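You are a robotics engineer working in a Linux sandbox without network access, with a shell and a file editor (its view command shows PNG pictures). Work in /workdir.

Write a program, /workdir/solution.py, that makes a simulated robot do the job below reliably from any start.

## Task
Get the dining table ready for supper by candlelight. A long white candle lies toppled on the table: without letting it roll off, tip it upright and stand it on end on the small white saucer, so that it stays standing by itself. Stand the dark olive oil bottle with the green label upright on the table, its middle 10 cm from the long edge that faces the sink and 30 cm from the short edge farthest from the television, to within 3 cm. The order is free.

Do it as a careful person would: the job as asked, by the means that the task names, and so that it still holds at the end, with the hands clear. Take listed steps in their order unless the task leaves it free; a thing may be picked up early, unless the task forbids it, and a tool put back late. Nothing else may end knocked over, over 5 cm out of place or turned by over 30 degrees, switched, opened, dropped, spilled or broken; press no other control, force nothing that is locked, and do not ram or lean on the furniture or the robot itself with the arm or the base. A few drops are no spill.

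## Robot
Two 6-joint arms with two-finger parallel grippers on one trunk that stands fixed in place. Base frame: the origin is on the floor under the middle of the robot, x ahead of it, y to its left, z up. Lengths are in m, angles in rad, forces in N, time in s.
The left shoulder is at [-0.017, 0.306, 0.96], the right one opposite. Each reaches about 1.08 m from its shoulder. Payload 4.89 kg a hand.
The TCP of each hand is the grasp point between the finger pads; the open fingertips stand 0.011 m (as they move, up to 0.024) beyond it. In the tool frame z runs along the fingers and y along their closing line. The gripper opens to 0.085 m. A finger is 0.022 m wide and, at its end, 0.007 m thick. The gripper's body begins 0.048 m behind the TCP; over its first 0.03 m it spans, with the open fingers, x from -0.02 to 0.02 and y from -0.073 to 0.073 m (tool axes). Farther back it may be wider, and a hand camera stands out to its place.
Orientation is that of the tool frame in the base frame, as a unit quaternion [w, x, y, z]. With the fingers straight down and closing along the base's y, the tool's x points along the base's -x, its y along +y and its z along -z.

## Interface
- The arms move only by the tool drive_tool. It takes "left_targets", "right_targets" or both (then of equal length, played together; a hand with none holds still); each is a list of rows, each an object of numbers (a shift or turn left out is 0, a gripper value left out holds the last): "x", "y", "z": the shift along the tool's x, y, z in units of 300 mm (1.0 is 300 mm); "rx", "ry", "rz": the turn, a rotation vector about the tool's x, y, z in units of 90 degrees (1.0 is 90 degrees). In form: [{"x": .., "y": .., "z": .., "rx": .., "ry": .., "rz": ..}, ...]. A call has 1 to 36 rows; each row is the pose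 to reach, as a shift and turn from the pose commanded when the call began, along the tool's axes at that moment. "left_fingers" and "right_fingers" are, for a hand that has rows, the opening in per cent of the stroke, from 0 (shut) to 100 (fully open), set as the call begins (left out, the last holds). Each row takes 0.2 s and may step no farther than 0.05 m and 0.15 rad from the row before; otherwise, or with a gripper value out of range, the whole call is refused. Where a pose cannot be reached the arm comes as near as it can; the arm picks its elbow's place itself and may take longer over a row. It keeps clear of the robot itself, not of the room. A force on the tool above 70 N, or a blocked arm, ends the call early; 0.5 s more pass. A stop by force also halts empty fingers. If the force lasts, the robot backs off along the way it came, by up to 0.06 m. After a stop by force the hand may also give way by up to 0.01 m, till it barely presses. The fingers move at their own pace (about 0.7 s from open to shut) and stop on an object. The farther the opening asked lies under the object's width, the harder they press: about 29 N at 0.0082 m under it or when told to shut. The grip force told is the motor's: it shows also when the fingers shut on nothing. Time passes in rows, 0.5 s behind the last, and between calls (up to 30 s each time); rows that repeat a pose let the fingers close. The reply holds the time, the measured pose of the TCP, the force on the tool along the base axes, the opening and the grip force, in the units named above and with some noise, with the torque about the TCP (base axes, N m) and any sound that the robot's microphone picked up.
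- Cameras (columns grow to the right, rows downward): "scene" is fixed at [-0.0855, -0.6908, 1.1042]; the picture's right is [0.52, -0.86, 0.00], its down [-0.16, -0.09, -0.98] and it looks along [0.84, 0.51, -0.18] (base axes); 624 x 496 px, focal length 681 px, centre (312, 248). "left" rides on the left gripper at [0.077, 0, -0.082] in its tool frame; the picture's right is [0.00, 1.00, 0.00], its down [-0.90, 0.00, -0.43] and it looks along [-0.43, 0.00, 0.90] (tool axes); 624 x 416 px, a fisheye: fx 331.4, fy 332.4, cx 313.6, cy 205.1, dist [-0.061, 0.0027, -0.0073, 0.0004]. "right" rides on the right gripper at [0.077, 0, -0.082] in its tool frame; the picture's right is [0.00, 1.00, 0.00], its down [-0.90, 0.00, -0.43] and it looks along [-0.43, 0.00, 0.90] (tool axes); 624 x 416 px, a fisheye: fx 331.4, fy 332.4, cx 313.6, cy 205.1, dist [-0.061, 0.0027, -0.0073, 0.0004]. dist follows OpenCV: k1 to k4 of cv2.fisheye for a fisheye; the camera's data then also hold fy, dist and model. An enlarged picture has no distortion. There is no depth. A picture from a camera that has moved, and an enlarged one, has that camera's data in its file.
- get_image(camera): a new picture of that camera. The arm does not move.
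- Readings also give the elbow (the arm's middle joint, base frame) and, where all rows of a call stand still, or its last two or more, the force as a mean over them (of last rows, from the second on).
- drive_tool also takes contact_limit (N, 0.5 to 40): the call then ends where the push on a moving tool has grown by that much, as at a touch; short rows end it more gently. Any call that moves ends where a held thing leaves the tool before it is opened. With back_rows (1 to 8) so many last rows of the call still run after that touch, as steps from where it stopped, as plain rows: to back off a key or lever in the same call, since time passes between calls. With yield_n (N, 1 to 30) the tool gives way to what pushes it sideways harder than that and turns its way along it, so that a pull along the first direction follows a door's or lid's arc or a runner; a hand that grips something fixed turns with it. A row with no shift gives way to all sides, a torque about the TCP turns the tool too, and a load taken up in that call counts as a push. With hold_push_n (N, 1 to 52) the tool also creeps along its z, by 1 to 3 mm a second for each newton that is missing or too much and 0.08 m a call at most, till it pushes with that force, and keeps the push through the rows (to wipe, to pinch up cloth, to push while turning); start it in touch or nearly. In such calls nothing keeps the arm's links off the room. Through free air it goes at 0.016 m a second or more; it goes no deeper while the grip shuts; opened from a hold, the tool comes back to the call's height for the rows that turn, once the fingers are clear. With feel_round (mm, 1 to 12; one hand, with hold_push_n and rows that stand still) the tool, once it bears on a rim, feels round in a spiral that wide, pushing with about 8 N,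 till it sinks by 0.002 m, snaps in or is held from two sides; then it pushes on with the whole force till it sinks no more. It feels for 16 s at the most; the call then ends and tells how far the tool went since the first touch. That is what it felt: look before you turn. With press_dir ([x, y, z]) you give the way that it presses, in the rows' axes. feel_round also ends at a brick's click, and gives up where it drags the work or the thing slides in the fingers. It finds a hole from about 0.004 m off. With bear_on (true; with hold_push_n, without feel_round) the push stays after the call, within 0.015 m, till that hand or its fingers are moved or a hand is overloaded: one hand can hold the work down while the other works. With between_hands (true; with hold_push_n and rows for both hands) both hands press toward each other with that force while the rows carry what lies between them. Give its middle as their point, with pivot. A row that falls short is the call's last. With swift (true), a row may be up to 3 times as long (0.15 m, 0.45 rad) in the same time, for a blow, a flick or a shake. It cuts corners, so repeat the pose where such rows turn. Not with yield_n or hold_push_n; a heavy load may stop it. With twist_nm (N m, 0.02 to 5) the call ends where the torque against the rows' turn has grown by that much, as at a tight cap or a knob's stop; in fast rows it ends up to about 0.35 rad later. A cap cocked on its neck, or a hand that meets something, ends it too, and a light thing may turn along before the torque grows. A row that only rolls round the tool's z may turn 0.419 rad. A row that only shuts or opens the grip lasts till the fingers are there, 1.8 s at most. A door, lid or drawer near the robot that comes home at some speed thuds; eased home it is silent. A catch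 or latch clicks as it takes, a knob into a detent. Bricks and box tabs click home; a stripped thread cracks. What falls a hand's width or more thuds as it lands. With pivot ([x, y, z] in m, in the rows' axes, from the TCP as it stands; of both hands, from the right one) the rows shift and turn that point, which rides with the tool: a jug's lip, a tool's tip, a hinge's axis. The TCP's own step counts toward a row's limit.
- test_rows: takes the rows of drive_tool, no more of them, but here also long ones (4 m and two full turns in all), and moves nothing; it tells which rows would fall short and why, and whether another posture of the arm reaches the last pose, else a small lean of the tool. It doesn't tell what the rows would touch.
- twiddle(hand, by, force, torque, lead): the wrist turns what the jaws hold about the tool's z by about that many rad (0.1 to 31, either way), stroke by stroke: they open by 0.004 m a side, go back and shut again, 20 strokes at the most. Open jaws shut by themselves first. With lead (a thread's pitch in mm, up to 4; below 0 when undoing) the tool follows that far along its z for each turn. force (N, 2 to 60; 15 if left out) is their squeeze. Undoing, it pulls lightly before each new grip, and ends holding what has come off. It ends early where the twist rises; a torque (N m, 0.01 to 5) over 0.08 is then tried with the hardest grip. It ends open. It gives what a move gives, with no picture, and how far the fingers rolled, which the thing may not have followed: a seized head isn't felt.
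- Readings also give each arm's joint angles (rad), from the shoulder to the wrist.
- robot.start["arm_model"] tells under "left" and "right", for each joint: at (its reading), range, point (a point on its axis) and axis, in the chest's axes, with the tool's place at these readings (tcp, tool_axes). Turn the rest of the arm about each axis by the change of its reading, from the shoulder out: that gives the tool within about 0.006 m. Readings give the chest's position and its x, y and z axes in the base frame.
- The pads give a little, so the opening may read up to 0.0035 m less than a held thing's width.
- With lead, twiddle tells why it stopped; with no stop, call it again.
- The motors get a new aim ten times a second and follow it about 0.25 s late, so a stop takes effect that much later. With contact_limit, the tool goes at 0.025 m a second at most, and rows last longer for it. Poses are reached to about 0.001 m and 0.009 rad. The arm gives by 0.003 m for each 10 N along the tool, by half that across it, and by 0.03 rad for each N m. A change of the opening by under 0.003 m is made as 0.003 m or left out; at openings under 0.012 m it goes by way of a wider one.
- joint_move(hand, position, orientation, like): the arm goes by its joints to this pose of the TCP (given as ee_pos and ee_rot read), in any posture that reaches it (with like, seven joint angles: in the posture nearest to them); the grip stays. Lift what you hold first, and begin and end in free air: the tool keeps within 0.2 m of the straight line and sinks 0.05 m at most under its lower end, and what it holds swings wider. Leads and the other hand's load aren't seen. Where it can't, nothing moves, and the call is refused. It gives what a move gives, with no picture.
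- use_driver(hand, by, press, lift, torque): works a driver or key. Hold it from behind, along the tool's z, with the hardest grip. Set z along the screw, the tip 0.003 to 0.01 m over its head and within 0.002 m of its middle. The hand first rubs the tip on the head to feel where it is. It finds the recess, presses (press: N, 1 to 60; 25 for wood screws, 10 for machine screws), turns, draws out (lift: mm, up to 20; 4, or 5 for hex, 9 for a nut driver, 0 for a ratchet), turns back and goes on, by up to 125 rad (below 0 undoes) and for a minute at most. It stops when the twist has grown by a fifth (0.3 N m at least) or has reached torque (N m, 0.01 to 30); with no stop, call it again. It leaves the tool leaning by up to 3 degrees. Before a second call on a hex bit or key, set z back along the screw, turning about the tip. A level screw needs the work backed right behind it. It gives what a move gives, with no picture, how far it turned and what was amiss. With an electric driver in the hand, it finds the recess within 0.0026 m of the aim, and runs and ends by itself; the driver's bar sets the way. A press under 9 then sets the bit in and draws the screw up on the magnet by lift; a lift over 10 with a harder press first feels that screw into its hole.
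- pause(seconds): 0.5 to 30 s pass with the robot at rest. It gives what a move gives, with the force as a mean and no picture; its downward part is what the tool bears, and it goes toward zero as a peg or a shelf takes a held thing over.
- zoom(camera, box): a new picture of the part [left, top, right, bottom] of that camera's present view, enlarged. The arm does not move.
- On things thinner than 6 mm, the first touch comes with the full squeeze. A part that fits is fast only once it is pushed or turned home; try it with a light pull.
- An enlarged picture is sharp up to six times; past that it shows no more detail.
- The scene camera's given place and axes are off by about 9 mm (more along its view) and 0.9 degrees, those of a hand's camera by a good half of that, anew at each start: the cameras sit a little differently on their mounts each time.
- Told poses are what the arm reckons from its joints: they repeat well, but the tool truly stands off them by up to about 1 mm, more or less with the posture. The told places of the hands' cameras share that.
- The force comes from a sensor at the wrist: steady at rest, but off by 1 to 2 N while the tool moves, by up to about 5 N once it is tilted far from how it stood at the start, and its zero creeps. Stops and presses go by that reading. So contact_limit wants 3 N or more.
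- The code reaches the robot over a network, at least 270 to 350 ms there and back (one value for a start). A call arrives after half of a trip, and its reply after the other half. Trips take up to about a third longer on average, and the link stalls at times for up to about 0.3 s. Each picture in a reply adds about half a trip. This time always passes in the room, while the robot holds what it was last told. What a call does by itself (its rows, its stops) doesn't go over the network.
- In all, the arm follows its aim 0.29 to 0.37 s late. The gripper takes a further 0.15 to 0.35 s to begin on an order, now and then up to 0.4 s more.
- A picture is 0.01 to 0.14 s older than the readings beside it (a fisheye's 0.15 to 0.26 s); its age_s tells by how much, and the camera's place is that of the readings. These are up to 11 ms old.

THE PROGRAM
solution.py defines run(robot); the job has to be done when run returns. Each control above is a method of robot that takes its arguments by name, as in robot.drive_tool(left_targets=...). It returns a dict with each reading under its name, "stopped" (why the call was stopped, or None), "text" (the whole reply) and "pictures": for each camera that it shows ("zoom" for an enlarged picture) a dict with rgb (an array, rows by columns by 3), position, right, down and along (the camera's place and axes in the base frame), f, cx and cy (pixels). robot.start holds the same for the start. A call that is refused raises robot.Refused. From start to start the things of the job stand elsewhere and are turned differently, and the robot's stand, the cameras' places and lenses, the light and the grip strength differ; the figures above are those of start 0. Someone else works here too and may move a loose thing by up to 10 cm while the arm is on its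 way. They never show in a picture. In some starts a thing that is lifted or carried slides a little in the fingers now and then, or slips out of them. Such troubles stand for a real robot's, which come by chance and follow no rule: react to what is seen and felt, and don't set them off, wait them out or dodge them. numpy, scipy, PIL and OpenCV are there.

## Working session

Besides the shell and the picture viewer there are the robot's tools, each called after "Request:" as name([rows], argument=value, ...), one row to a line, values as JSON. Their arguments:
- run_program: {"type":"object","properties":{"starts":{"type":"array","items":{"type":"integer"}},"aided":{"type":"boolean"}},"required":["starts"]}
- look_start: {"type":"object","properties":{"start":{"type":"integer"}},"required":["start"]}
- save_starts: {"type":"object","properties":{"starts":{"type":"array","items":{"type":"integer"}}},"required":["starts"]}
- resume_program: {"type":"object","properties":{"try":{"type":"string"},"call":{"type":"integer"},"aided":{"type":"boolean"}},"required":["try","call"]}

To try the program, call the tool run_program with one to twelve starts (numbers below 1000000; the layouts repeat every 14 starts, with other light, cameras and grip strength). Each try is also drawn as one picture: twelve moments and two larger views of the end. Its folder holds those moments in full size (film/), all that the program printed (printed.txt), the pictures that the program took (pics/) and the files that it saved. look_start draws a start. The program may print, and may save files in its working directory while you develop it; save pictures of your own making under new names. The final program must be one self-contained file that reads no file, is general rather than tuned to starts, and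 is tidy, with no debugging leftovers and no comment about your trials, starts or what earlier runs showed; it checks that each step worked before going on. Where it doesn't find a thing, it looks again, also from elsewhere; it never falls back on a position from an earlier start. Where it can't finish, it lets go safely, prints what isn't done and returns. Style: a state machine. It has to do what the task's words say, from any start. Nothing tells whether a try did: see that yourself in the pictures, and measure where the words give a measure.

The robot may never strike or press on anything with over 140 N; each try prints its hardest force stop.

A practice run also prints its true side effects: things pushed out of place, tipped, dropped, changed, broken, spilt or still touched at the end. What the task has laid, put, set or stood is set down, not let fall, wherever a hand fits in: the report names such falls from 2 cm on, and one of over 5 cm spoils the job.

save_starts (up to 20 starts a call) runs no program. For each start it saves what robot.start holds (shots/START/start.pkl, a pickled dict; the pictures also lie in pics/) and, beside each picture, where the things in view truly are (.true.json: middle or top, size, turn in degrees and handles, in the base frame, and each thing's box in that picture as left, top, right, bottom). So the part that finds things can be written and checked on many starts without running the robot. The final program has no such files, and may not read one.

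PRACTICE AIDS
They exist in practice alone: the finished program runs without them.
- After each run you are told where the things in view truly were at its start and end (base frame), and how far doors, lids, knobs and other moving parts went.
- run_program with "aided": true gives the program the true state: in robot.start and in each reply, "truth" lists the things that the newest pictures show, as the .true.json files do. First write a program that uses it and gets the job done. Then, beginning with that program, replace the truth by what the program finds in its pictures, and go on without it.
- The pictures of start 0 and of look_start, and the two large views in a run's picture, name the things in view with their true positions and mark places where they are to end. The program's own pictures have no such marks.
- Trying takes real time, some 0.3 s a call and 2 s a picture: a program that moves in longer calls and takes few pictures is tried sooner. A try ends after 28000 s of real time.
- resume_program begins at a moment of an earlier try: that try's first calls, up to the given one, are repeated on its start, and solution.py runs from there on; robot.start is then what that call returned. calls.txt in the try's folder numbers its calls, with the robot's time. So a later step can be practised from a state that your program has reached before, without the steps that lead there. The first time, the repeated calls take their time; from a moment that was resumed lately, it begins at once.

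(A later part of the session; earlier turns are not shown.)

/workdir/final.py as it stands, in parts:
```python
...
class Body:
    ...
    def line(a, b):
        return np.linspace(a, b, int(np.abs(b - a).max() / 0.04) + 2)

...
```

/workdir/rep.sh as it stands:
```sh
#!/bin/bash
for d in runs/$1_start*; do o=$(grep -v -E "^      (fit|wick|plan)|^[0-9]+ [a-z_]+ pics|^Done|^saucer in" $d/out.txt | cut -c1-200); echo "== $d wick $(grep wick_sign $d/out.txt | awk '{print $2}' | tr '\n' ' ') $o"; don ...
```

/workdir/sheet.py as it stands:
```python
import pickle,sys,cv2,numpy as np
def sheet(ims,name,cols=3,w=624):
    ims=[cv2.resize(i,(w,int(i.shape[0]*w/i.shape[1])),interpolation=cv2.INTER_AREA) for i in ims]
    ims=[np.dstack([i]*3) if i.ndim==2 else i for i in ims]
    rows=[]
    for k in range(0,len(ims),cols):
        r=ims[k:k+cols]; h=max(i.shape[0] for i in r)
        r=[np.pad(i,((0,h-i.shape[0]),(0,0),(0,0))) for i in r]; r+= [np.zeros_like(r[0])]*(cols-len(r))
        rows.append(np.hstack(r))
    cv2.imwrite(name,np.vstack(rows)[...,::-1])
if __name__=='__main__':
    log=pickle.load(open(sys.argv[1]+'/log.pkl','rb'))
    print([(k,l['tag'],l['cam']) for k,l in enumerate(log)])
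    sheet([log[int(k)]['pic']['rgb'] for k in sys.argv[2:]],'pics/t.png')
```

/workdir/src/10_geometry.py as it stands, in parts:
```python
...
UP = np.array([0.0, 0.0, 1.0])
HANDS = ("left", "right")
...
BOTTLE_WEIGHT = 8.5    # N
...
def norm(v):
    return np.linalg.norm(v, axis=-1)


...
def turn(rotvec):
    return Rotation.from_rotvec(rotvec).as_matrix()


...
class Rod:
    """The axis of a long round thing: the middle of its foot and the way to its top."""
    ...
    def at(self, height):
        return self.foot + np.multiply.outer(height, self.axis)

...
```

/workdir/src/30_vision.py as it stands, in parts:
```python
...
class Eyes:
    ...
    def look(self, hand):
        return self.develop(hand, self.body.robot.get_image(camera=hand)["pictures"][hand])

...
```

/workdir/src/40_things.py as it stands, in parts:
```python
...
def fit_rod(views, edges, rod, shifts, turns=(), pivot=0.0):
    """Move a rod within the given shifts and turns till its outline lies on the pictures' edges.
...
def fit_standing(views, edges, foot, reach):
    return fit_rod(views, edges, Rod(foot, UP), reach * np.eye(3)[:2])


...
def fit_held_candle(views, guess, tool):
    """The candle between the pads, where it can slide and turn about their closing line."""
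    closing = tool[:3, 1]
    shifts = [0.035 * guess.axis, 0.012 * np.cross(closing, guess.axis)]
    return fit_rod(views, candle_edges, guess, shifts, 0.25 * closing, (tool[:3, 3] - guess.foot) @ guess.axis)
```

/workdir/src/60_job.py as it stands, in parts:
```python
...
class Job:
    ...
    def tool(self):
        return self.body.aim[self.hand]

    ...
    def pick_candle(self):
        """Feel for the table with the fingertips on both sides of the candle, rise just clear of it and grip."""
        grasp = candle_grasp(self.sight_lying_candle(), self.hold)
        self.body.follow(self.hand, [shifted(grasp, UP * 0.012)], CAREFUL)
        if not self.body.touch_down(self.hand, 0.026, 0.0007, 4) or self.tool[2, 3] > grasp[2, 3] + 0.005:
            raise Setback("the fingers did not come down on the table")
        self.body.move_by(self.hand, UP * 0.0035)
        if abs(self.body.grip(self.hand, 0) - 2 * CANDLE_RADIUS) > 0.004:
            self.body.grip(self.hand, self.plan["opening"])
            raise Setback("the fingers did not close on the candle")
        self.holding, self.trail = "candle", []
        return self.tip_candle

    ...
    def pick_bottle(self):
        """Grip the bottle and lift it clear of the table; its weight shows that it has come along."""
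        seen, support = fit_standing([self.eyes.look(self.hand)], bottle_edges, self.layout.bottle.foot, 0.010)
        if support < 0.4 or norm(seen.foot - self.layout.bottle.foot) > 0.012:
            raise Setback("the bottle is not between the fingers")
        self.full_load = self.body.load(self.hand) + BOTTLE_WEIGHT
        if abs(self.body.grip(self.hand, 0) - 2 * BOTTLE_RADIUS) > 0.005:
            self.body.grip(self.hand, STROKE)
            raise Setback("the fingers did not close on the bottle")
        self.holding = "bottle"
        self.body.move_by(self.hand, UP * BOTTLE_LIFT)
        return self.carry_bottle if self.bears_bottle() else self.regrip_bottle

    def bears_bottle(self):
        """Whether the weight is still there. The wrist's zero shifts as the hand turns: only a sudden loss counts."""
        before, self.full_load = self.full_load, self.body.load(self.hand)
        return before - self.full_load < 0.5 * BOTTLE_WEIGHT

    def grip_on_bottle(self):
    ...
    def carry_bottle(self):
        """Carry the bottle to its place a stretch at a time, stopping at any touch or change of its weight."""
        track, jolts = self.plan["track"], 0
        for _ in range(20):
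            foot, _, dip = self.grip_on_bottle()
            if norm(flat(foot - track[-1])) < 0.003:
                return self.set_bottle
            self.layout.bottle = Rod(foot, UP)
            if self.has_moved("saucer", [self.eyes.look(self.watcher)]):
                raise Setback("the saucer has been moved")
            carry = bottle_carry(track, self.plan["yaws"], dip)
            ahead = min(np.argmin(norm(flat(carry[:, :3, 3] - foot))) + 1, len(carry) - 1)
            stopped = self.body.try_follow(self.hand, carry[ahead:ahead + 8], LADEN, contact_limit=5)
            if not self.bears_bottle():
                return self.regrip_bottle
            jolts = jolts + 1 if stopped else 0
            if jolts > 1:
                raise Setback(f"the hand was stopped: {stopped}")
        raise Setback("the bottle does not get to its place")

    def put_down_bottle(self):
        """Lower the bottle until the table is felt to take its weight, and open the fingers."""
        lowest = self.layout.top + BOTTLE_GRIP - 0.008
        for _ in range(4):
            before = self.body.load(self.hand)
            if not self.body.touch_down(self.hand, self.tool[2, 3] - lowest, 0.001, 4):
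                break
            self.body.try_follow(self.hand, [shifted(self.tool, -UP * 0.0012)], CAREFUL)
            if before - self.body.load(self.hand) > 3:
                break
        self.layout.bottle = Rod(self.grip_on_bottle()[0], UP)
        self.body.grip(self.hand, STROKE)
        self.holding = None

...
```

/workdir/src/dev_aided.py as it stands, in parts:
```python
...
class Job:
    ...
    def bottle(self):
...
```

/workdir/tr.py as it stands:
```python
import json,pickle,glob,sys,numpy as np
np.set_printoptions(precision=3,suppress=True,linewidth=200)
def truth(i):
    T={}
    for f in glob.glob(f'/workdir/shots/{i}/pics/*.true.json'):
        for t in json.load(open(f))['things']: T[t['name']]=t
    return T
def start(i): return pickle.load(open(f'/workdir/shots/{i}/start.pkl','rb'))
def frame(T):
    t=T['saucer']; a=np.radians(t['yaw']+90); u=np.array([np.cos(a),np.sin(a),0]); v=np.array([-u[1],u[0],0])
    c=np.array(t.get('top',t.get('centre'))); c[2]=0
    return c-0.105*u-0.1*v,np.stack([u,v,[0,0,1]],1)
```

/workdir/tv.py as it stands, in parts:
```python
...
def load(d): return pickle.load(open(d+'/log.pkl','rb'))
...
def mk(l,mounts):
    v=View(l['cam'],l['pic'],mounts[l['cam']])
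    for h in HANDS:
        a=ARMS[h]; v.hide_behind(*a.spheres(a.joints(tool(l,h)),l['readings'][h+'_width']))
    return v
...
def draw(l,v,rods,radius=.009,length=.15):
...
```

```bash
cd /workdir; ./rep.sh 013; for s in 76 79; do grep -v "^      " runs/013_start$s/out.txt | grep -E "bottle" | cut -c1-150 | sed 's/ c \[.* w/ w/'; done
cat > margins.py <<'E'
import glob,re,sys,collections,numpy as np
M=collections.defaultdict(list)
for d in sorted(sum((glob.glob(f'runs/{p}_*') for p in sys.argv[1:]),[])):
    pend=[]
    for l in open(d+'/out.txt'):
        m=re.match(r'\s+fit (\w+) (\d) moved \[(.*)\] lean (\S+) support (\S+)',l)
        if m: pend.append(m.groups())
        m=re.match(r'\d+ (\w+) pics',l)
        if m:
            for e,n,mv,lean,s in pend: M[m[1],e,n,float(lean)>45].append((float(s),np.linalg.norm([float(x) for x in mv.split()]),float(lean)))
            pend=[]
for k,v in sorted(M.items()):
    v=np.array(v); print(k,len(v),'support low',np.sort(v[:,0])[:4],'med',np.median(v[:,0]),'moved hi',np.sort(v[:,1])[-3:].round(), 'lean',np.sort(v[:,2])[-3:] if k[0] in('bring_candle','stand_candle') and 'candle' in k[1] else '')
E
python margins.py 009 010 013 | grep -v "saucer_edges\|recover"
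```

```text
== runs/013_start73 wick -0.24  
== runs/013_start74 wick -0.33  
== runs/013_start75 wick -0.3  
== runs/013_start76 wick -0.36  the bottle has slid in the fingers
== runs/013_start77 wick -0.32  
== runs/013_start78 wick -0.28  
== runs/013_start79 wick -0.35  the bottle has slid in the fingers
== runs/013_start80 wick -0.28  
== runs/013_start81 wick -0.22  
== runs/013_start82 wick -0.27  
== runs/013_start84 wick -0.39  
== runs/013_start86 wick -0.38  
174 reach_bottle pics 34-40 b [-2 -3  1] t0 w0.0851 F[-2.8, 4.2, 0.5]
183 pick_bottle pics 40-41 b [-2 -2  2] t0 w0.0611 F[-2.0, 4.1, -7.3]
186 carry_bottle pics 41-42 b [ -3  -3 -17] t0 w0.0611 F[-1.7, 4.0, 3.3]
the bottle has slid in the fingers
216 regrip_bottle pics 42-42 b [-4 -4  1] t0 w0.0851 F[-2.3, 3.5, 2.6]
225 pick_bottle pics 42-43 b [-4 -4  0] t0 w0.0608 F[-2.5, 3.6, -7.2]
246 carry_bottle pics 43-46 b [-4 -3  0] t0 w0.0608 F[-1.5, 4.2, -7.4]
263 set_bottle pics 46-46 b [-5 -4  0] t0 w0.0851 F[-1.7, 4.6, 0.8]
Done: standing the bottle in its place
177 reach_bottle pics 34-40 b [-2 -3  3] t1 w0.0851 F[0.8, 1.9, 1.5]
187 pick_bottle pics 40-41 b [ -3  -2 -15] t1 w0.0608 F[1.1, 2.1, 2.3]
the bottle has slid in the fingers
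218 regrip_bottle pics 41-41 b [-2 -2  3] t1 w0.0851 F[0.6, 1.5, 1.5]
228 pick_bottle pics 41-42 b [-2 -1  2] t1 w0.0608 F[0.9, 2.4, -7.6]
242 carry_bottle pics 42-44 b [-3 -1  1] t1 w0.0595 F[1.3, 2.1, -7.1]
260 set_bottle pics 44-44 b [-5 -1  2] t0 w0.0851 F[0.5, 2.2, 1.4]
Done: standing the bottle in its place
('bring_candle', 'bottle_edges', '2', False) 78 support low [0.5  0.5  0.5  0.58] med 0.77 moved hi [22. 30. 33.] lean 
('bring_candle', 'candle_edges', '1', False) 75 support low [0.47 0.57 0.6  0.6 ] med 0.93 moved hi [21. 22. 25.] lean [8.  8.2 8.4]
('inspect', 'bottle_edges', '5', False) 109 support low [0.69 0.72 0.72 0.72] med 0.82 moved hi [25. 25. 25.] lean 
('inspect', 'candle_edges', '1', True) 36 support low [0.8  0.95 0.95 0.95] med 0.95 moved hi [ 1.  1. 18.] lean 
('inspect', 'candle_edges', '2', False) 109 support low [0.05 0.1  0.1  0.1 ] med 0.78 moved hi [40. 40. 48.] lean 
('inspect', 'candle_edges', '5', True) 85 support low [0.3  0.32 0.33 0.33] med 0.6 moved hi [20. 22. 23.] lean 
('pick_bottle', 'bottle_edges', '1', False) 43 support low [0.44 0.46 0.46 0.46] med 0.75 moved hi [6. 8. 8.] lean 
('pick_candle', 'bottle_edges', '2', False) 14 support low [0.12 0.12 0.12 0.25] med 0.29000000000000004 moved hi [20. 24. 29.] lean 
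('pick_candle', 'candle_edges', '1', True) 12 support low [1. 1. 1. 1.] med 1.0 moved hi [1. 1. 1.] lean 
('reach_bottle', 'bottle_edges', '1', False) 108 support low [0.65 0.65 0.67 0.67] med 0.9 moved hi [6. 6. 6.] lean 
('reach_bottle', 'bottle_edges', '2', False) 110 support low [0.62 0.68 0.69 0.7 ] med 0.865 moved hi [4. 4. 4.] lean 
('reach_candle', 'bottle_edges', '2', False) 118 support low [0.12 0.12 0.12 0.12] med 0.75 moved hi [40. 41. 53.] lean 
('reach_candle', 'candle_edges', '1', True) 93 support low [0.9  0.9  0.95 1.  ] med 1.0 moved hi [1. 2. 2.] lean 
('stand_candle', 'bottle_edges', '2', False) 36 support low [0.64 0.65 0.66 0.66] med 0.8 moved hi [5. 5. 5.] lean 
('stand_candle', 'candle_edges', '1', False) 36 support low [0.67 0.67 0.67 0.73] med 0.82 moved hi [10. 10. 17.] lean [0.4 0.4 0.5]
```

```bash
cd /workdir; for d in runs/009* runs/010* runs/013*; do sed -n '/tip_candle pics/,/stand_candle pics/p' $d/out.txt | grep "fit candle" | awk -v d=$d '{s=s" | "$0} END{if(NR>3) print d, s}' | sed 's/ *fit candle_edges 1 moved//g'; done
```

```text
runs/009_start31  | [ 0  0 -1] lean 0.2 support 0.94 | [-20   6   1] lean 8.4 support 0.60 | [0 0 0] lean 0.2 support 0.80 | [ 0  0 -1] lean 0.3 support 0.67
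runs/009_start41  | [ 0  0 -2] lean 0.1 support 1.00 | [-21   6   1] lean 8.0 support 0.47 | [-1  0  0] lean 0.3 support 0.67 | [0 0 0] lean 0.3 support 0.67
runs/013_start81  | [-1  0 -1] lean 0.2 support 0.94 | [-20   6   1] lean 8.2 support 0.60 | [0 0 0] lean 0.3 support 0.69 | [0 0 0] lean 0.3 support 0.67
```

```bash
cd /workdir; cat > t_h.py <<'E'
from tv import *
import glob
out=[]
for d in sorted(glob.glob('runs/009*')+glob.glob('runs/01[013]*')):
    for k,l in enumerate(load(d)):
        if l['tag'] in('bring_candle','stand_candle') and l['zoom']:
            l['d']=d; l['k']=k; out.append(l)
pickle.dump(out,open('hset.pkl','wb'))
ims=[]
for l in out:
    if l['d'][-10:] in('09_start31','13_start81') and l['k']<26:
        v=mk(l,l['mounts']); c=np.array(l['truth']['candle']['centre']); ims.append(draw(l,v,[Rod(c-UP*.075,UP)]))
print(len(out)); sheet(ims[:6],'pics/t.png',cols=3,w=560)
E
python t_h.py
```

```text
146
```

View /workdir/pics/t.png

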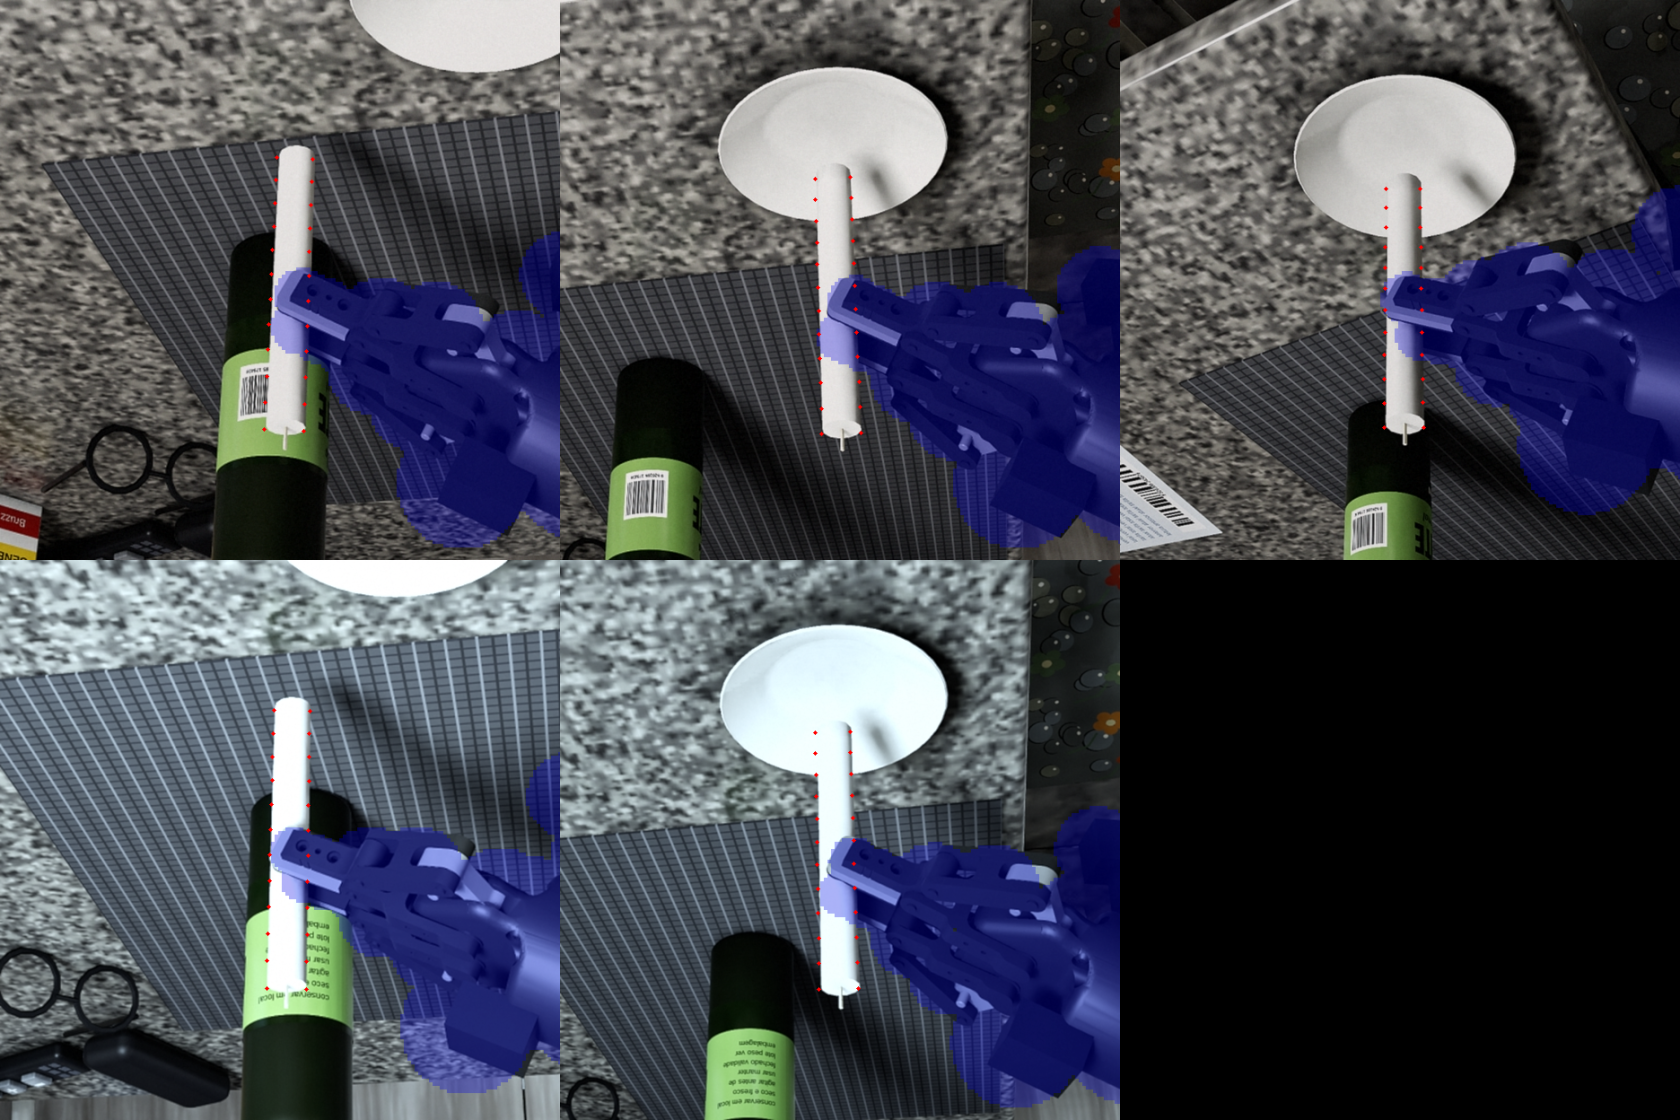

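```bash
cd /workdir; python - <<'E'
def sub(p,*pairs):
    s=open(p).read()
    for a,b in pairs:
        assert a in s,(p,a); s=s.replace(a,b)
    open(p,'w').write(s)
sub('src/40_things.py',
('''    """The candle between the pads, where it can slide and turn about their closing line."""
    closing = tool[:3, 1]
    shifts = [0.035 * guess.axis, 0.012 * np.cross(closing, guess.axis)]
    return fit_rod(views, candle_edges, guess, shifts, 0.25 * closing, (tool[:3, 3] - guess.foot) @ guess.axis)
''','''    """The candle between the pads, where it can slide and turn about their closing line.

    It is sought near the guess first; a place farther off has to fit clearly better.
    """
    closing, pivot = tool[:3, 1], (tool[:3, 3] - guess.foot) @ guess.axis
    shifts = np.array([0.035 * guess.axis, 0.012 * np.cross(closing, guess.axis)])
    best = (guess, -1.0)
    for reach in (0.2, 0.55, 1.0):
        fit = fit_rod(views, candle_edges, guess, reach * shifts, reach * 0.25 * closing, pivot)
        if fit[1] > best[1] + 0.08:
            best = fit
    return best
'''))
sub('src/60_job.py',
('''        before, self.full_load = self.full_load, self.body.load(self.hand)
        return before - self.full_load < 0.5 * BOTTLE_WEIGHT
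''','''        load = self.body.load(self.hand)
        if self.full_load - load > 0.5 * BOTTLE_WEIGHT:
            return False
        self.full_load = load
        return True
'''),
('''            before = self.body.load(self.hand)
            if not self.body.touch_down''','''            if not self.body.touch_down'''),
('''            if before - self.body.load(self.hand) > 3:
''','''            if not self.bears_bottle():
'''),
('''        seen, support = fit_standing([self.eyes.look(self.hand)], bottle_edges, self.layout.bottle.foot, 0.010)
        if support < 0.4 or norm(seen.foot - self.layout.bottle.foot) > 0.012:
''','''        _, support = fit_standing([self.eyes.look(self.hand)], bottle_edges, self.layout.bottle.foot, 0.010)
        if support < 0.3:
'''))
E
cat > t_h2.py <<'E'
from tv import *
S=pickle.load(open('hset.pkl','rb')); rng=np.random.default_rng(0); big=float(sys.argv[1]); R=[]
for l in S:
    v=mk(l,l['mounts']); c=np.array(l['truth']['candle']['centre']); T=tool(l,HANDS[l['cam']=='left'])
    tr_=Rod(c-UP*.075,UP); piv=tr_.at(T[2,3]-tr_.foot[2]); ax=turn(T[:3,1]*rng.uniform(-1,1)*(.02+.17*big))@UP
    g=Rod(piv-ax*(norm(piv-tr_.foot)+rng.uniform(-1,1)*(.003+.022*big))+np.cross(T[:3,1],UP)*rng.uniform(-1,1)*(.001+.004*big),ax)
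    r,s=fit_held_candle([v],g,T); e=1000*(r.at(.075)-c); R.append((s,np.degrees(r.lean),norm(e[:2]),e[2]))
R=np.array(R); ok=R[:,0]>.6; print(big,'accepted',ok.mean(),'lowest sup',np.sort(R[:,0])[:6]); print(' lean',np.sort(R[ok,1])[-6:],'xy',np.sort(R[ok,2])[-4:],'z',np.sort(R[ok,3])[[0,1,2,3,-4,-3,-2,-1]])
E
python t_h2.py 0 & python t_h2.py 1; wait
```

```text
1.0 accepted 1.0 lowest sup [0.643 0.667 0.667 0.667 0.688 0.714]
 lean [0.755 0.896 0.96  1.126 1.279 2.61 ] xy [1.76  1.842 1.871 2.183] z [-11.758 -11.257 -10.482  -9.767   5.998   9.128  13.336  13.925]
0.0 accepted 1.0 lowest sup [0.643 0.667 0.688 0.714 0.733 0.733]
 lean [0.56  0.634 0.661 0.665 0.749 1.131] xy [1.77  1.847 1.872 2.189] z [-4.177 -3.999 -3.577 -3.204  1.3    1.324  1.365  1.464]
```

```bash
cd /workdir && cat build.sh && ./build.sh && wc -l solution.py && sed -n 1,420p solution.py
```

```text
#!/bin/bash
cd /workdir; cat src/[1-9]0_*.py > final.py
if [ "$1" = dev ]; then cat final.py src/dev_log.py > solution.py; else cp final.py solution.py; fi
if [ -n "$2" ]; then cat src/dev_inject.py >> solution.py; echo "KINDS='$2'.split(','); SEED=${3:-0}" >> solution.py; fi
python -m pyflakes final.py 2>/dev/null; python -c "import solution" && wc -l final.py
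1553 final.py
1553 solution.py
"""Stand the toppled candle on the saucer, and the olive oil bottle in its place on the dining table.

The hands' cameras measure the table and find the things by their outlines. One hand does the work
while the other watches from the side. The steps are the states of `Job`, at the end of this file.
"""
import copy
import itertools
from dataclasses import dataclass, replace

import cv2
import numpy as np
from scipy.ndimage import map_coordinates
from scipy.optimize import least_squares
from scipy.spatial.transform import Rotation

UP = np.array([0.0, 0.0, 1.0])
HANDS = ("left", "right")

# The things of the job (m).
CANDLE_LENGTH, CANDLE_RADIUS = 0.150, 0.009
SAUCER_RADIUS, SAUCER_RIM, SAUCER_FLOOR = 0.060, 0.022, 0.004
BOTTLE_RADIUS, BOTTLE_HEIGHT = 0.031, 0.292
BOTTLE_WEIGHT = 8.5    # N
LABEL = (0.080, 0.145)    # from and to which height the green label goes

# The table's frame stands on its corner by the sink and far from the television:
# x runs along the long edge, y along the short edge, z up from the top.
BOTTLE_GOAL = (0.30, 0.10)
CLEAR_PART = np.array([0.56, 0.90])    # the part of the top where the things are looked for
# Furniture and clutter to keep out of, as boxes (low corner, high corner).
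KEEP_OUT = np.array([
    [(0.42, 0.00, -0.1), (0.60, 0.92, 0.03)],      # flat things on the table
    [(0.58, 0.00, -0.1), (1.40, 0.92, 0.34)],      # tall things on the table
    [(-0.90, 1.00, -0.8), (1.40, 1.60, 1.50)],     # fridge and cupboards
    [(0.00, -1.40, -0.8), (2.00, -0.68, 0.20)],    # sink unit
])
# The arched backs of the two nearest chairs: the top of the arch, and the way that the chair faces.
CHAIRS = (((-0.403, 0.360, 0.245), (1, 0, 0)), ((0.570, -0.133, 0.245), (0, 1, 0)))
TABLE_HEIGHT = 0.76    # about; it is measured before anything is touched
HEADROOM = 1.07        # above this height nothing stands on or round the table


class Setback(Exception):
    """A step did not go as planned."""


# ------------------------------------------------------------------ geometry

def norm(v):
    return np.linalg.norm(v, axis=-1)


def unit(v):
    v = np.asarray(v, float)
    return v / np.maximum(norm(v), 1e-12)[..., None]


def flat(v):
    return np.asarray(v, float) * (1, 1, 0)


def heading(angle):
    return np.stack([np.cos(angle), np.sin(angle), np.zeros_like(angle)], -1)


def bearing(v):
    return np.arctan2(v[..., 1], v[..., 0])


def wrap(angle):
    return (angle + np.pi) % (2 * np.pi) - np.pi


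def pose(position, axes):
    out = np.eye(4)
    out[:3, :3], out[:3, 3] = axes, position
    return out


def shifted(start, by):
    return pose(start[:3, 3] + by, start[:3, :3])


def apply(frame, points):
    return np.asarray(points, float) @ frame[:3, :3].T + frame[:3, 3]


def turn(rotvec):
    return Rotation.from_rotvec(rotvec).as_matrix()


def turn_between(a, b):
    """Rotation vector, in the axes of pose a, that leads to pose b."""
    return Rotation.from_matrix(np.swapaxes(a[..., :3, :3], -1, -2) @ b[..., :3, :3]).as_rotvec()


def tool_axes(yaw, dip):
    """Fingers point along `yaw`, `dip` below level, and close level; the camera trails below."""
    z = heading(yaw) * np.cos(dip) - UP * np.sin(dip)
    y = np.cross(UP, heading(yaw))
    return np.column_stack([np.cross(y, z), y, z])


def blend(a, b, share):
    return pose(a[:3, 3] + share * (b[:3, 3] - a[:3, 3]), a[:3, :3] @ turn(share * turn_between(a, b)))


def polyline(*corners, step=0.015, swing=0.08):
    """Closely spaced poses on straight lines through the given poses."""
    out = [corners[0]]
    for a, b in zip(corners, corners[1:]):
        count = int(np.ceil(max(norm(b[:3, 3] - a[:3, 3]) / step, norm(turn_between(a, b)) / swing, 1)))
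        out += [blend(a, b, (k + 1) / count) for k in range(count)]
    return np.array(out)


def capsule_distance(points, capsules):
    """Distance of points from the nearest of the capsules, each given as (end, end, radius)."""
    a, b, radius = (np.array(part) for part in zip(*capsules))
    span, offset = b - a, points[..., None, :] - a
    along = np.clip(np.sum(offset * span, -1) / np.maximum(np.sum(span * span, -1), 1e-12), 0, 1)
    return (norm(offset - along[..., None] * span) - radius).min(-1)


@dataclass
class Rod:
    """The axis of a long round thing: the middle of its foot and the way to its top."""
    foot: np.ndarray
    axis: np.ndarray

    def at(self, height):
        return self.foot + np.multiply.outer(height, self.axis)

    def moved(self, frame):
        return Rod(apply(frame, self.foot), frame[:3, :3] @ self.axis)

    @property
    def lean(self):
        return np.arccos(np.clip(self.axis[2], -1, 1))


# ------------------------------------------------------------------ the robot's shape

def fingertip_reach(opening):
    """How far the fingertips stand beyond the TCP; they swing outward as the hand closes."""
    return 0.024 - 0.013 * ((opening / 2 - 0.005) / 0.0375) ** 2


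def hand_spheres(opening):
    """Spheres (x, y, z, radius) in the tool frame that cover the hand. The first six are the pads."""
    tip, half = fingertip_reach(opening), opening / 2
    pads = [(0, side * (half + 0.006), tip - back, 0.012) for side in (-1, 1) for back in (0.010, 0.022, 0.034)]
    links = [(0, side * y, z, 0.021) for side in (-1, 1)
             for y, z in ((half + 0.014, tip - 0.050), (0.036 + half / 2, tip - 0.075), (0.048, -0.090))]
    body = [(0, 0, -0.072, 0.028), (0, 0, -0.105, 0.043), (0, 0, -0.140, 0.043), (0, 0, -0.175, 0.043),
            (0.081, 0, -0.091, 0.021), (0.052, 0, -0.106, 0.014), (-0.044, 0, -0.090, 0.029)]
    return np.array(pads + links + body)


# Parts of the list of an arm's spheres, and the box round the robot's stand.
HAND, WRIST, FOREARM, UPPER_ARM = slice(6, 19), slice(19, 33), slice(34, 45), slice(51, None, 2)
PEDESTAL = ((-0.10, -0.55, 0.0), (0.17, 0.55, 0.80))


class Arm:
    """Kinematics of one arm, in its elbow-up posture."""

    def __init__(self, hand, start):
        model = start["arm_model"][hand]
        point = np.array(model["point"]) + start["chest position"]
        lateral = np.array(model["axis"][1])
        self.hand = hand
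        self.sense = np.sign(model["axis"][0][2])
        self.limits = np.delete(np.array(model["range"]), 2, axis=0)
        self.base = np.array([point[0, 0], point[0, 1], point[1, 2]])
        self.upper_offset, self.fore_offset, self.wrist_offset = (point[[1, 4, 5]] - self.base) @ lateral
        in_plane = point - np.outer((point - self.base) @ lateral, lateral)
        self.upper, self.fore = norm(in_plane[3] - in_plane[1]), norm(in_plane[4] - in_plane[3])
        self.link = abs((point[6] - point[5]) @ model["axis"][5])
        self.tool = abs((np.array(model["tcp"]) + start["chest position"] - point[5]) @ model["axis"][6])

    def joints(self, poses):
        """Joint angles for tool poses; NaN where a pose is out of reach."""
        x, z = poses[..., :3, 0], poses[..., :3, 2]
        wrist = poses[..., :3, 3] - self.tool * z - self.base
        with np.errstate(invalid="ignore"):
            swing = bearing(wrist) - np.arcsin(self.wrist_offset / norm(wrist[..., :2]))
            out, side = heading(swing), heading(swing + np.pi / 2)
            link = unit(np.cross(z, side))
            reach = wrist - self.link * link
            r, h = np.sum(reach * out, -1), reach[..., 2]
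            elbow = np.arccos((r * r + h * h - self.upper ** 2 - self.fore ** 2) / (2 * self.upper * self.fore))
        lift = np.arctan2(r, h) - np.arctan2(self.fore * np.sin(elbow), self.upper + self.fore * np.cos(elbow))
        pitch = lift + elbow + np.arctan2(link[..., 2], np.sum(link * out, -1))
        middle = self.limits[3].mean()
        bend = np.arccos(np.clip(self.sense * np.sum(z * side, -1), -1, 1))
        roll = self.sense * np.arctan2(np.sum(np.cross(x, link) * z, -1), -np.sum(link * x, -1))
        return np.stack([self.sense * swing, lift, elbow, middle + wrap(pitch - middle), bend, roll], -1)

    def skeleton(self, q):
        """Elbow and wrist in the arm's plane, the plane's normal, the wrist's link and the tool's pose."""
        out, side = heading(self.sense * q[..., 0]), heading(self.sense * q[..., 0] + np.pi / 2)
        lift, elbow, pitch, bend, roll = (q[..., k, None] for k in range(1, 6))
        knee = self.base + self.upper * (np.sin(lift) * out + np.cos(lift) * UP)
        wrist = knee + self.fore * (np.sin(lift + elbow) * out + np.cos(lift + elbow) * UP)
        link = np.cos(lift + elbow - pitch) * out - np.sin(lift + elbow - pitch) * UP
        z = np.sin(bend) * np.cross(side, link) + self.sense * np.cos(bend) * side
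        x = -np.cos(roll) * link - self.sense * np.sin(roll) * np.cross(z, link)
        poses = np.zeros(q.shape[:-1] + (4, 4))
        poses[..., :3, :] = np.stack(
            [x, np.cross(z, x), z, wrist + self.wrist_offset * side + self.link * link + self.tool * z], -1)
        poses[..., 3, 3] = 1
        return knee, wrist, side, link, poses

    def poses(self, q):
        return self.skeleton(q)[-1]

    def spheres(self, q, opening):
        """Centres and radii of spheres that cover hand and arm; the hand's come first."""
        knee, wrist, side, link, poses = self.skeleton(q)
        hand = hand_spheres(opening)
        cuff = wrist + self.wrist_offset * side
        hub = cuff + self.link * link
        z = poses[..., :3, 2]
        tubes = [(hub + 0.03 * z, hub - 0.02 * z, 0.043, 3),
                 (hub, cuff - 0.02 * link, 0.043, 5),
                 (cuff, wrist - 0.015 * self.sense * side, 0.043, 6),
                 (wrist + self.fore_offset * side, knee + self.fore_offset * side, 0.044, 12),
                 (knee, knee + self.upper_offset * side, 0.062, 4),
                 (knee + self.upper_offset * side, self.base + self.upper_offset * side, 0.053, 16)]
        centres = [hand[:, :3] @ np.swapaxes(poses[..., :3, :3], -1, -2) + poses[..., None, :3, 3]]
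        centres += [np.moveaxis(np.linspace(a, b, count), 0, -2) for a, b, _, count in tubes]
        radii = [hand[:, 3]] + [np.full(count, radius) for _, _, radius, count in tubes]
        return np.concatenate(centres, -2), np.concatenate(radii)

    def leeway(self, q):
        """Distance (rad) from the joints' limits and from the stretched or folded postures."""
        limits = np.minimum(q - self.limits[:, 0], self.limits[:, 1] - q).min(-1)
        awkward = np.minimum(q[..., 2] - 0.25, np.minimum(q[..., 4] - 0.30, 3 * (2.48 - q[..., 4])))
        return np.nan_to_num(np.minimum(limits, awkward), nan=-1.0)


class Space:
    """What an arm has to keep clear of: the furniture, the other arm and some round things.

    With `stay_high` it keeps above all that could stand on or round the table, which need not be known yet.
    """

    def __init__(self, table, other_arm, things, stay_high=False):
        self.table, self.other_arm, self.capsules, self.stay_high = table, other_arm, list(things), stay_high
        for top, facing in CHAIRS if table is not None else ():
            angles = np.linspace(0, np.pi, 9)
            across = np.concatenate([[0.165], 0.165 * np.cos(angles), [-0.165]])
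            drop = np.concatenate([[0.5], 0.2 - 0.2 * np.sin(angles), [0.5]])
            downward = 0.12 * np.array(facing) - UP
            arch = apply(table, top + np.outer(across, np.cross(UP, facing)) + np.outer(drop, downward))
            self.capsules += [(a, b, 0.014) for a, b in zip(arch, arch[1:])]

    def distance(self, points):
        """Distance of points from the nearest obstacle other than the table."""
        local = apply(np.linalg.inv(self.table), points)
        gaps = [norm(local - np.clip(local, low, high)) for low, high in KEEP_OUT]
        return np.min(gaps + [capsule_distance(points, self.capsules)], axis=0)

    def clearance(self, arm, q, opening, pads_on_table=False):
        """Least gap between the arm and the obstacles, for each posture."""
        centres, radii = arm.spheres(np.nan_to_num(q), opening)
        gaps = np.full(centres.shape[:-1], np.inf)
        if self.table is not None:
            # The table's top is known so well that a gap to it counts double.
            above = norm(np.maximum(apply(np.linalg.inv(self.table), centres) * (-1, -1, 1), 0)) - radii
            above[..., :6 if pads_on_table else 0] = np.inf
            gaps = np.minimum(self.distance(centres) - radii, 2 * above)
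        if self.stay_high:
            by_the_trunk = 0.3 - norm(flat(centres - arm.base))
            gaps = np.minimum(gaps, np.maximum(centres[..., 2] - HEADROOM, by_the_trunk) - radii)

        def apart(these, those, their_radii):
            return (norm(centres[..., these, None, :] - those) - radii[these, None] - their_radii).min((-1, -2))

        others, other_radii = self.other_arm
        outer = centres[..., WRIST.start:FOREARM.start + 4, :]
        own = np.minimum.reduce([
            apart(HAND, centres[..., None, FOREARM, :], radii[FOREARM]) + 0.008,
            apart(WRIST, centres[..., None, UPPER_ARM, :], radii[UPPER_ARM]),
            (norm(outer - np.clip(outer, *PEDESTAL)) - 0.044).min(-1)])
        return np.minimum.reduce([gaps.min(-1), apart(slice(0, None, 2), others[::2], other_radii[::2]) - 0.03,
                                  3 * (own - 0.045)])

    def merit(self, arm, poses, opening, pads_on_table=False):
        """How comfortably the arm follows a path: 1 at best, below 0 where it can't."""
        q = arm.joints(poses)
        leeway = arm.leeway(q).min()
        if leeway < 0.03 or (len(q) > 1 and np.abs(np.diff(q, axis=0)).max() > 0.8):
            return -1.0
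        gap = self.clearance(arm, q, opening, pads_on_table).min()
        return min((gap - 0.004) / 0.05, leeway / 0.3, 1.0)


# ------------------------------------------------------------------ moving

STROKE = 0.085
FREE, CAREFUL, LADEN = (0.040, 0.12), (0.015, 0.06), (0.016, 0.07)    # m and rad in one row


def eased(poses, pace):
    """Split a path into calls whose rows start and end softly."""
    moves = norm(np.diff(poses[:, :3, 3], axis=0)) / pace[0]
    turns = norm(turn_between(poses[:-1], poses[1:])) / pace[1]
    rows = np.concatenate([[0], np.cumsum(np.maximum(moves, turns) + 1e-9)])
    calls = int(np.ceil(rows[-1] / min(30, 2.8 / pace[1])))
    for call in range(calls):
        count = int(np.ceil(rows[-1] / calls)) + 4
        speed = np.minimum(np.minimum(np.arange(count), np.arange(count)[::-1]) + 1, 3)
        marks = (call + np.cumsum(speed) / speed.sum()) * rows[-1] / calls
        places = np.interp(marks, rows, np.arange(len(rows)))
        index = np.minimum(places.astype(int), len(poses) - 2)
        yield [blend(poses[k], poses[k + 1], place - k) for k, place in zip(index, places)]


class Body:
    """The robot's two hands: their last readings and the poses they were last sent to."""

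    def __init__(self, robot):
        self.robot, self.readings = robot, dict(robot.start)
        self.arms = {hand: Arm(hand, robot.start) for hand in HANDS}
        self.aim = {hand: self.measured(hand) for hand in HANDS}

    def measured(self, hand):
        w, x, y, z = self.readings[f"{hand}_ee_rot"]
        return pose(self.readings[f"{hand}_ee_pos"], Rotation.from_quat([x, y, z, w]).as_matrix())

    def opening(self, hand):
        return self.readings[f"{hand}_width"]

    def joints(self, hand):
        return self.arms[hand].joints(self.measured(hand))

    def spheres(self, hand):
        return self.arms[hand].spheres(self.joints(hand), self.opening(hand))

    def pause(self, seconds):
        self.readings.update(self.robot.pause(seconds=seconds))

    def load(self, hand):
        """The steady downward force on the hand (N)."""
        self.pause(0.6)
        return -self.readings[f"{hand}_contact_force"][2]

    def send(self, hand, poses, opening=None, **options):
        """One call that leads through the poses. Returns why it was stopped, or None."""
        rows = []
        for target in poses:
            shift = apply(np.linalg.inv(self.aim[hand]), target[:3, 3]) / 0.3
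            spin = turn_between(self.aim[hand], target) / (np.pi / 2)
            rows.append(dict(zip(("x", "y", "z", "rx", "ry", "rz"), map(float, (*shift, *spin)))))
        if opening is not None:
            options[f"{hand}_fingers"] = float(np.clip(100 * opening / STROKE, 0, 100))
        reply = self.robot.drive_tool(**{f"{hand}_targets": rows}, **options)
        self.readings.update(reply)
        reached = self.measured(hand)
        short = norm(reached[:3, 3] - poses[-1][:3, 3]) > 0.008 or norm(turn_between(reached, poses[-1])) > 0.06
        self.aim[hand] = reached if reply["stopped"] or short else poses[-1]
        return reply["stopped"] or ("the arm fell short" if short else None)

    def try_follow(self, hand, poses, pace, **options):
        """Go along a path that begins where the hand is. Returns why it was stopped, or None."""
        for rows in eased(polyline(self.aim[hand], *poses), pace):
            stopped = self.send(hand, rows, **options)
            if stopped:
                return stopped
        return None

    def follow(self, hand, poses, pace):
        stopped = self.try_follow(hand, poses, pace)
        if stopped:
            raise Setback(f"the {hand} hand was stopped: {stopped}")

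    def move_by(self, hand, shift):
        self.follow(hand, [shifted(self.aim[hand], shift)], CAREFUL)

    def grip(self, hand, opening):
        """Set the fingers and wait until they are there."""
        self.send(hand, [self.aim[hand]] * 4, opening)
        for _ in range(4):
            before = self.opening(hand)
            self.pause(0.5)
            if abs(self.opening(hand) - before) < 0.0008:
                break
        return self.opening(hand)

    def touch_down(self, hand, depth, step, force):
        """Sink by `step` a row until something is felt. Returns whether it was, within `depth`."""
        left = int(np.ceil(depth / step))
        while left > 0:
            rows = [shifted(self.aim[hand], -UP * step * (k + 1)) for k in range(min(left, 36))]
            if self.send(hand, rows, contact_limit=force):
                return True
            left -= len(rows)
        return False


def route(arm, space, start, goal, opening):
    """Poses that lead through free air from one pose to another, or None."""
    ends = arm.joints(np.array([start, goal]))
    if np.isnan(ends).any() or arm.leeway(ends[1]) < 0.03:
        return None
    end_gaps = space.clearance(arm, ends, opening)
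    least_leeway = min(arm.leeway(ends).min(), 0.05) - 0.01

    def line(a, b):
        return np.linspace(a, b, int(np.abs(b - a).max() / 0.04) + 2)

    def rise(at, height):
        return arm.joints(polyline(at, shifted(at, UP * height)))

    def rate(path):
        if arm.leeway(path).min() < least_leeway:
            return -np.inf
        way = np.concatenate([[0], np.cumsum(norm(np.diff(arm.poses(path)[:, :3, 3], axis=0)))])
```

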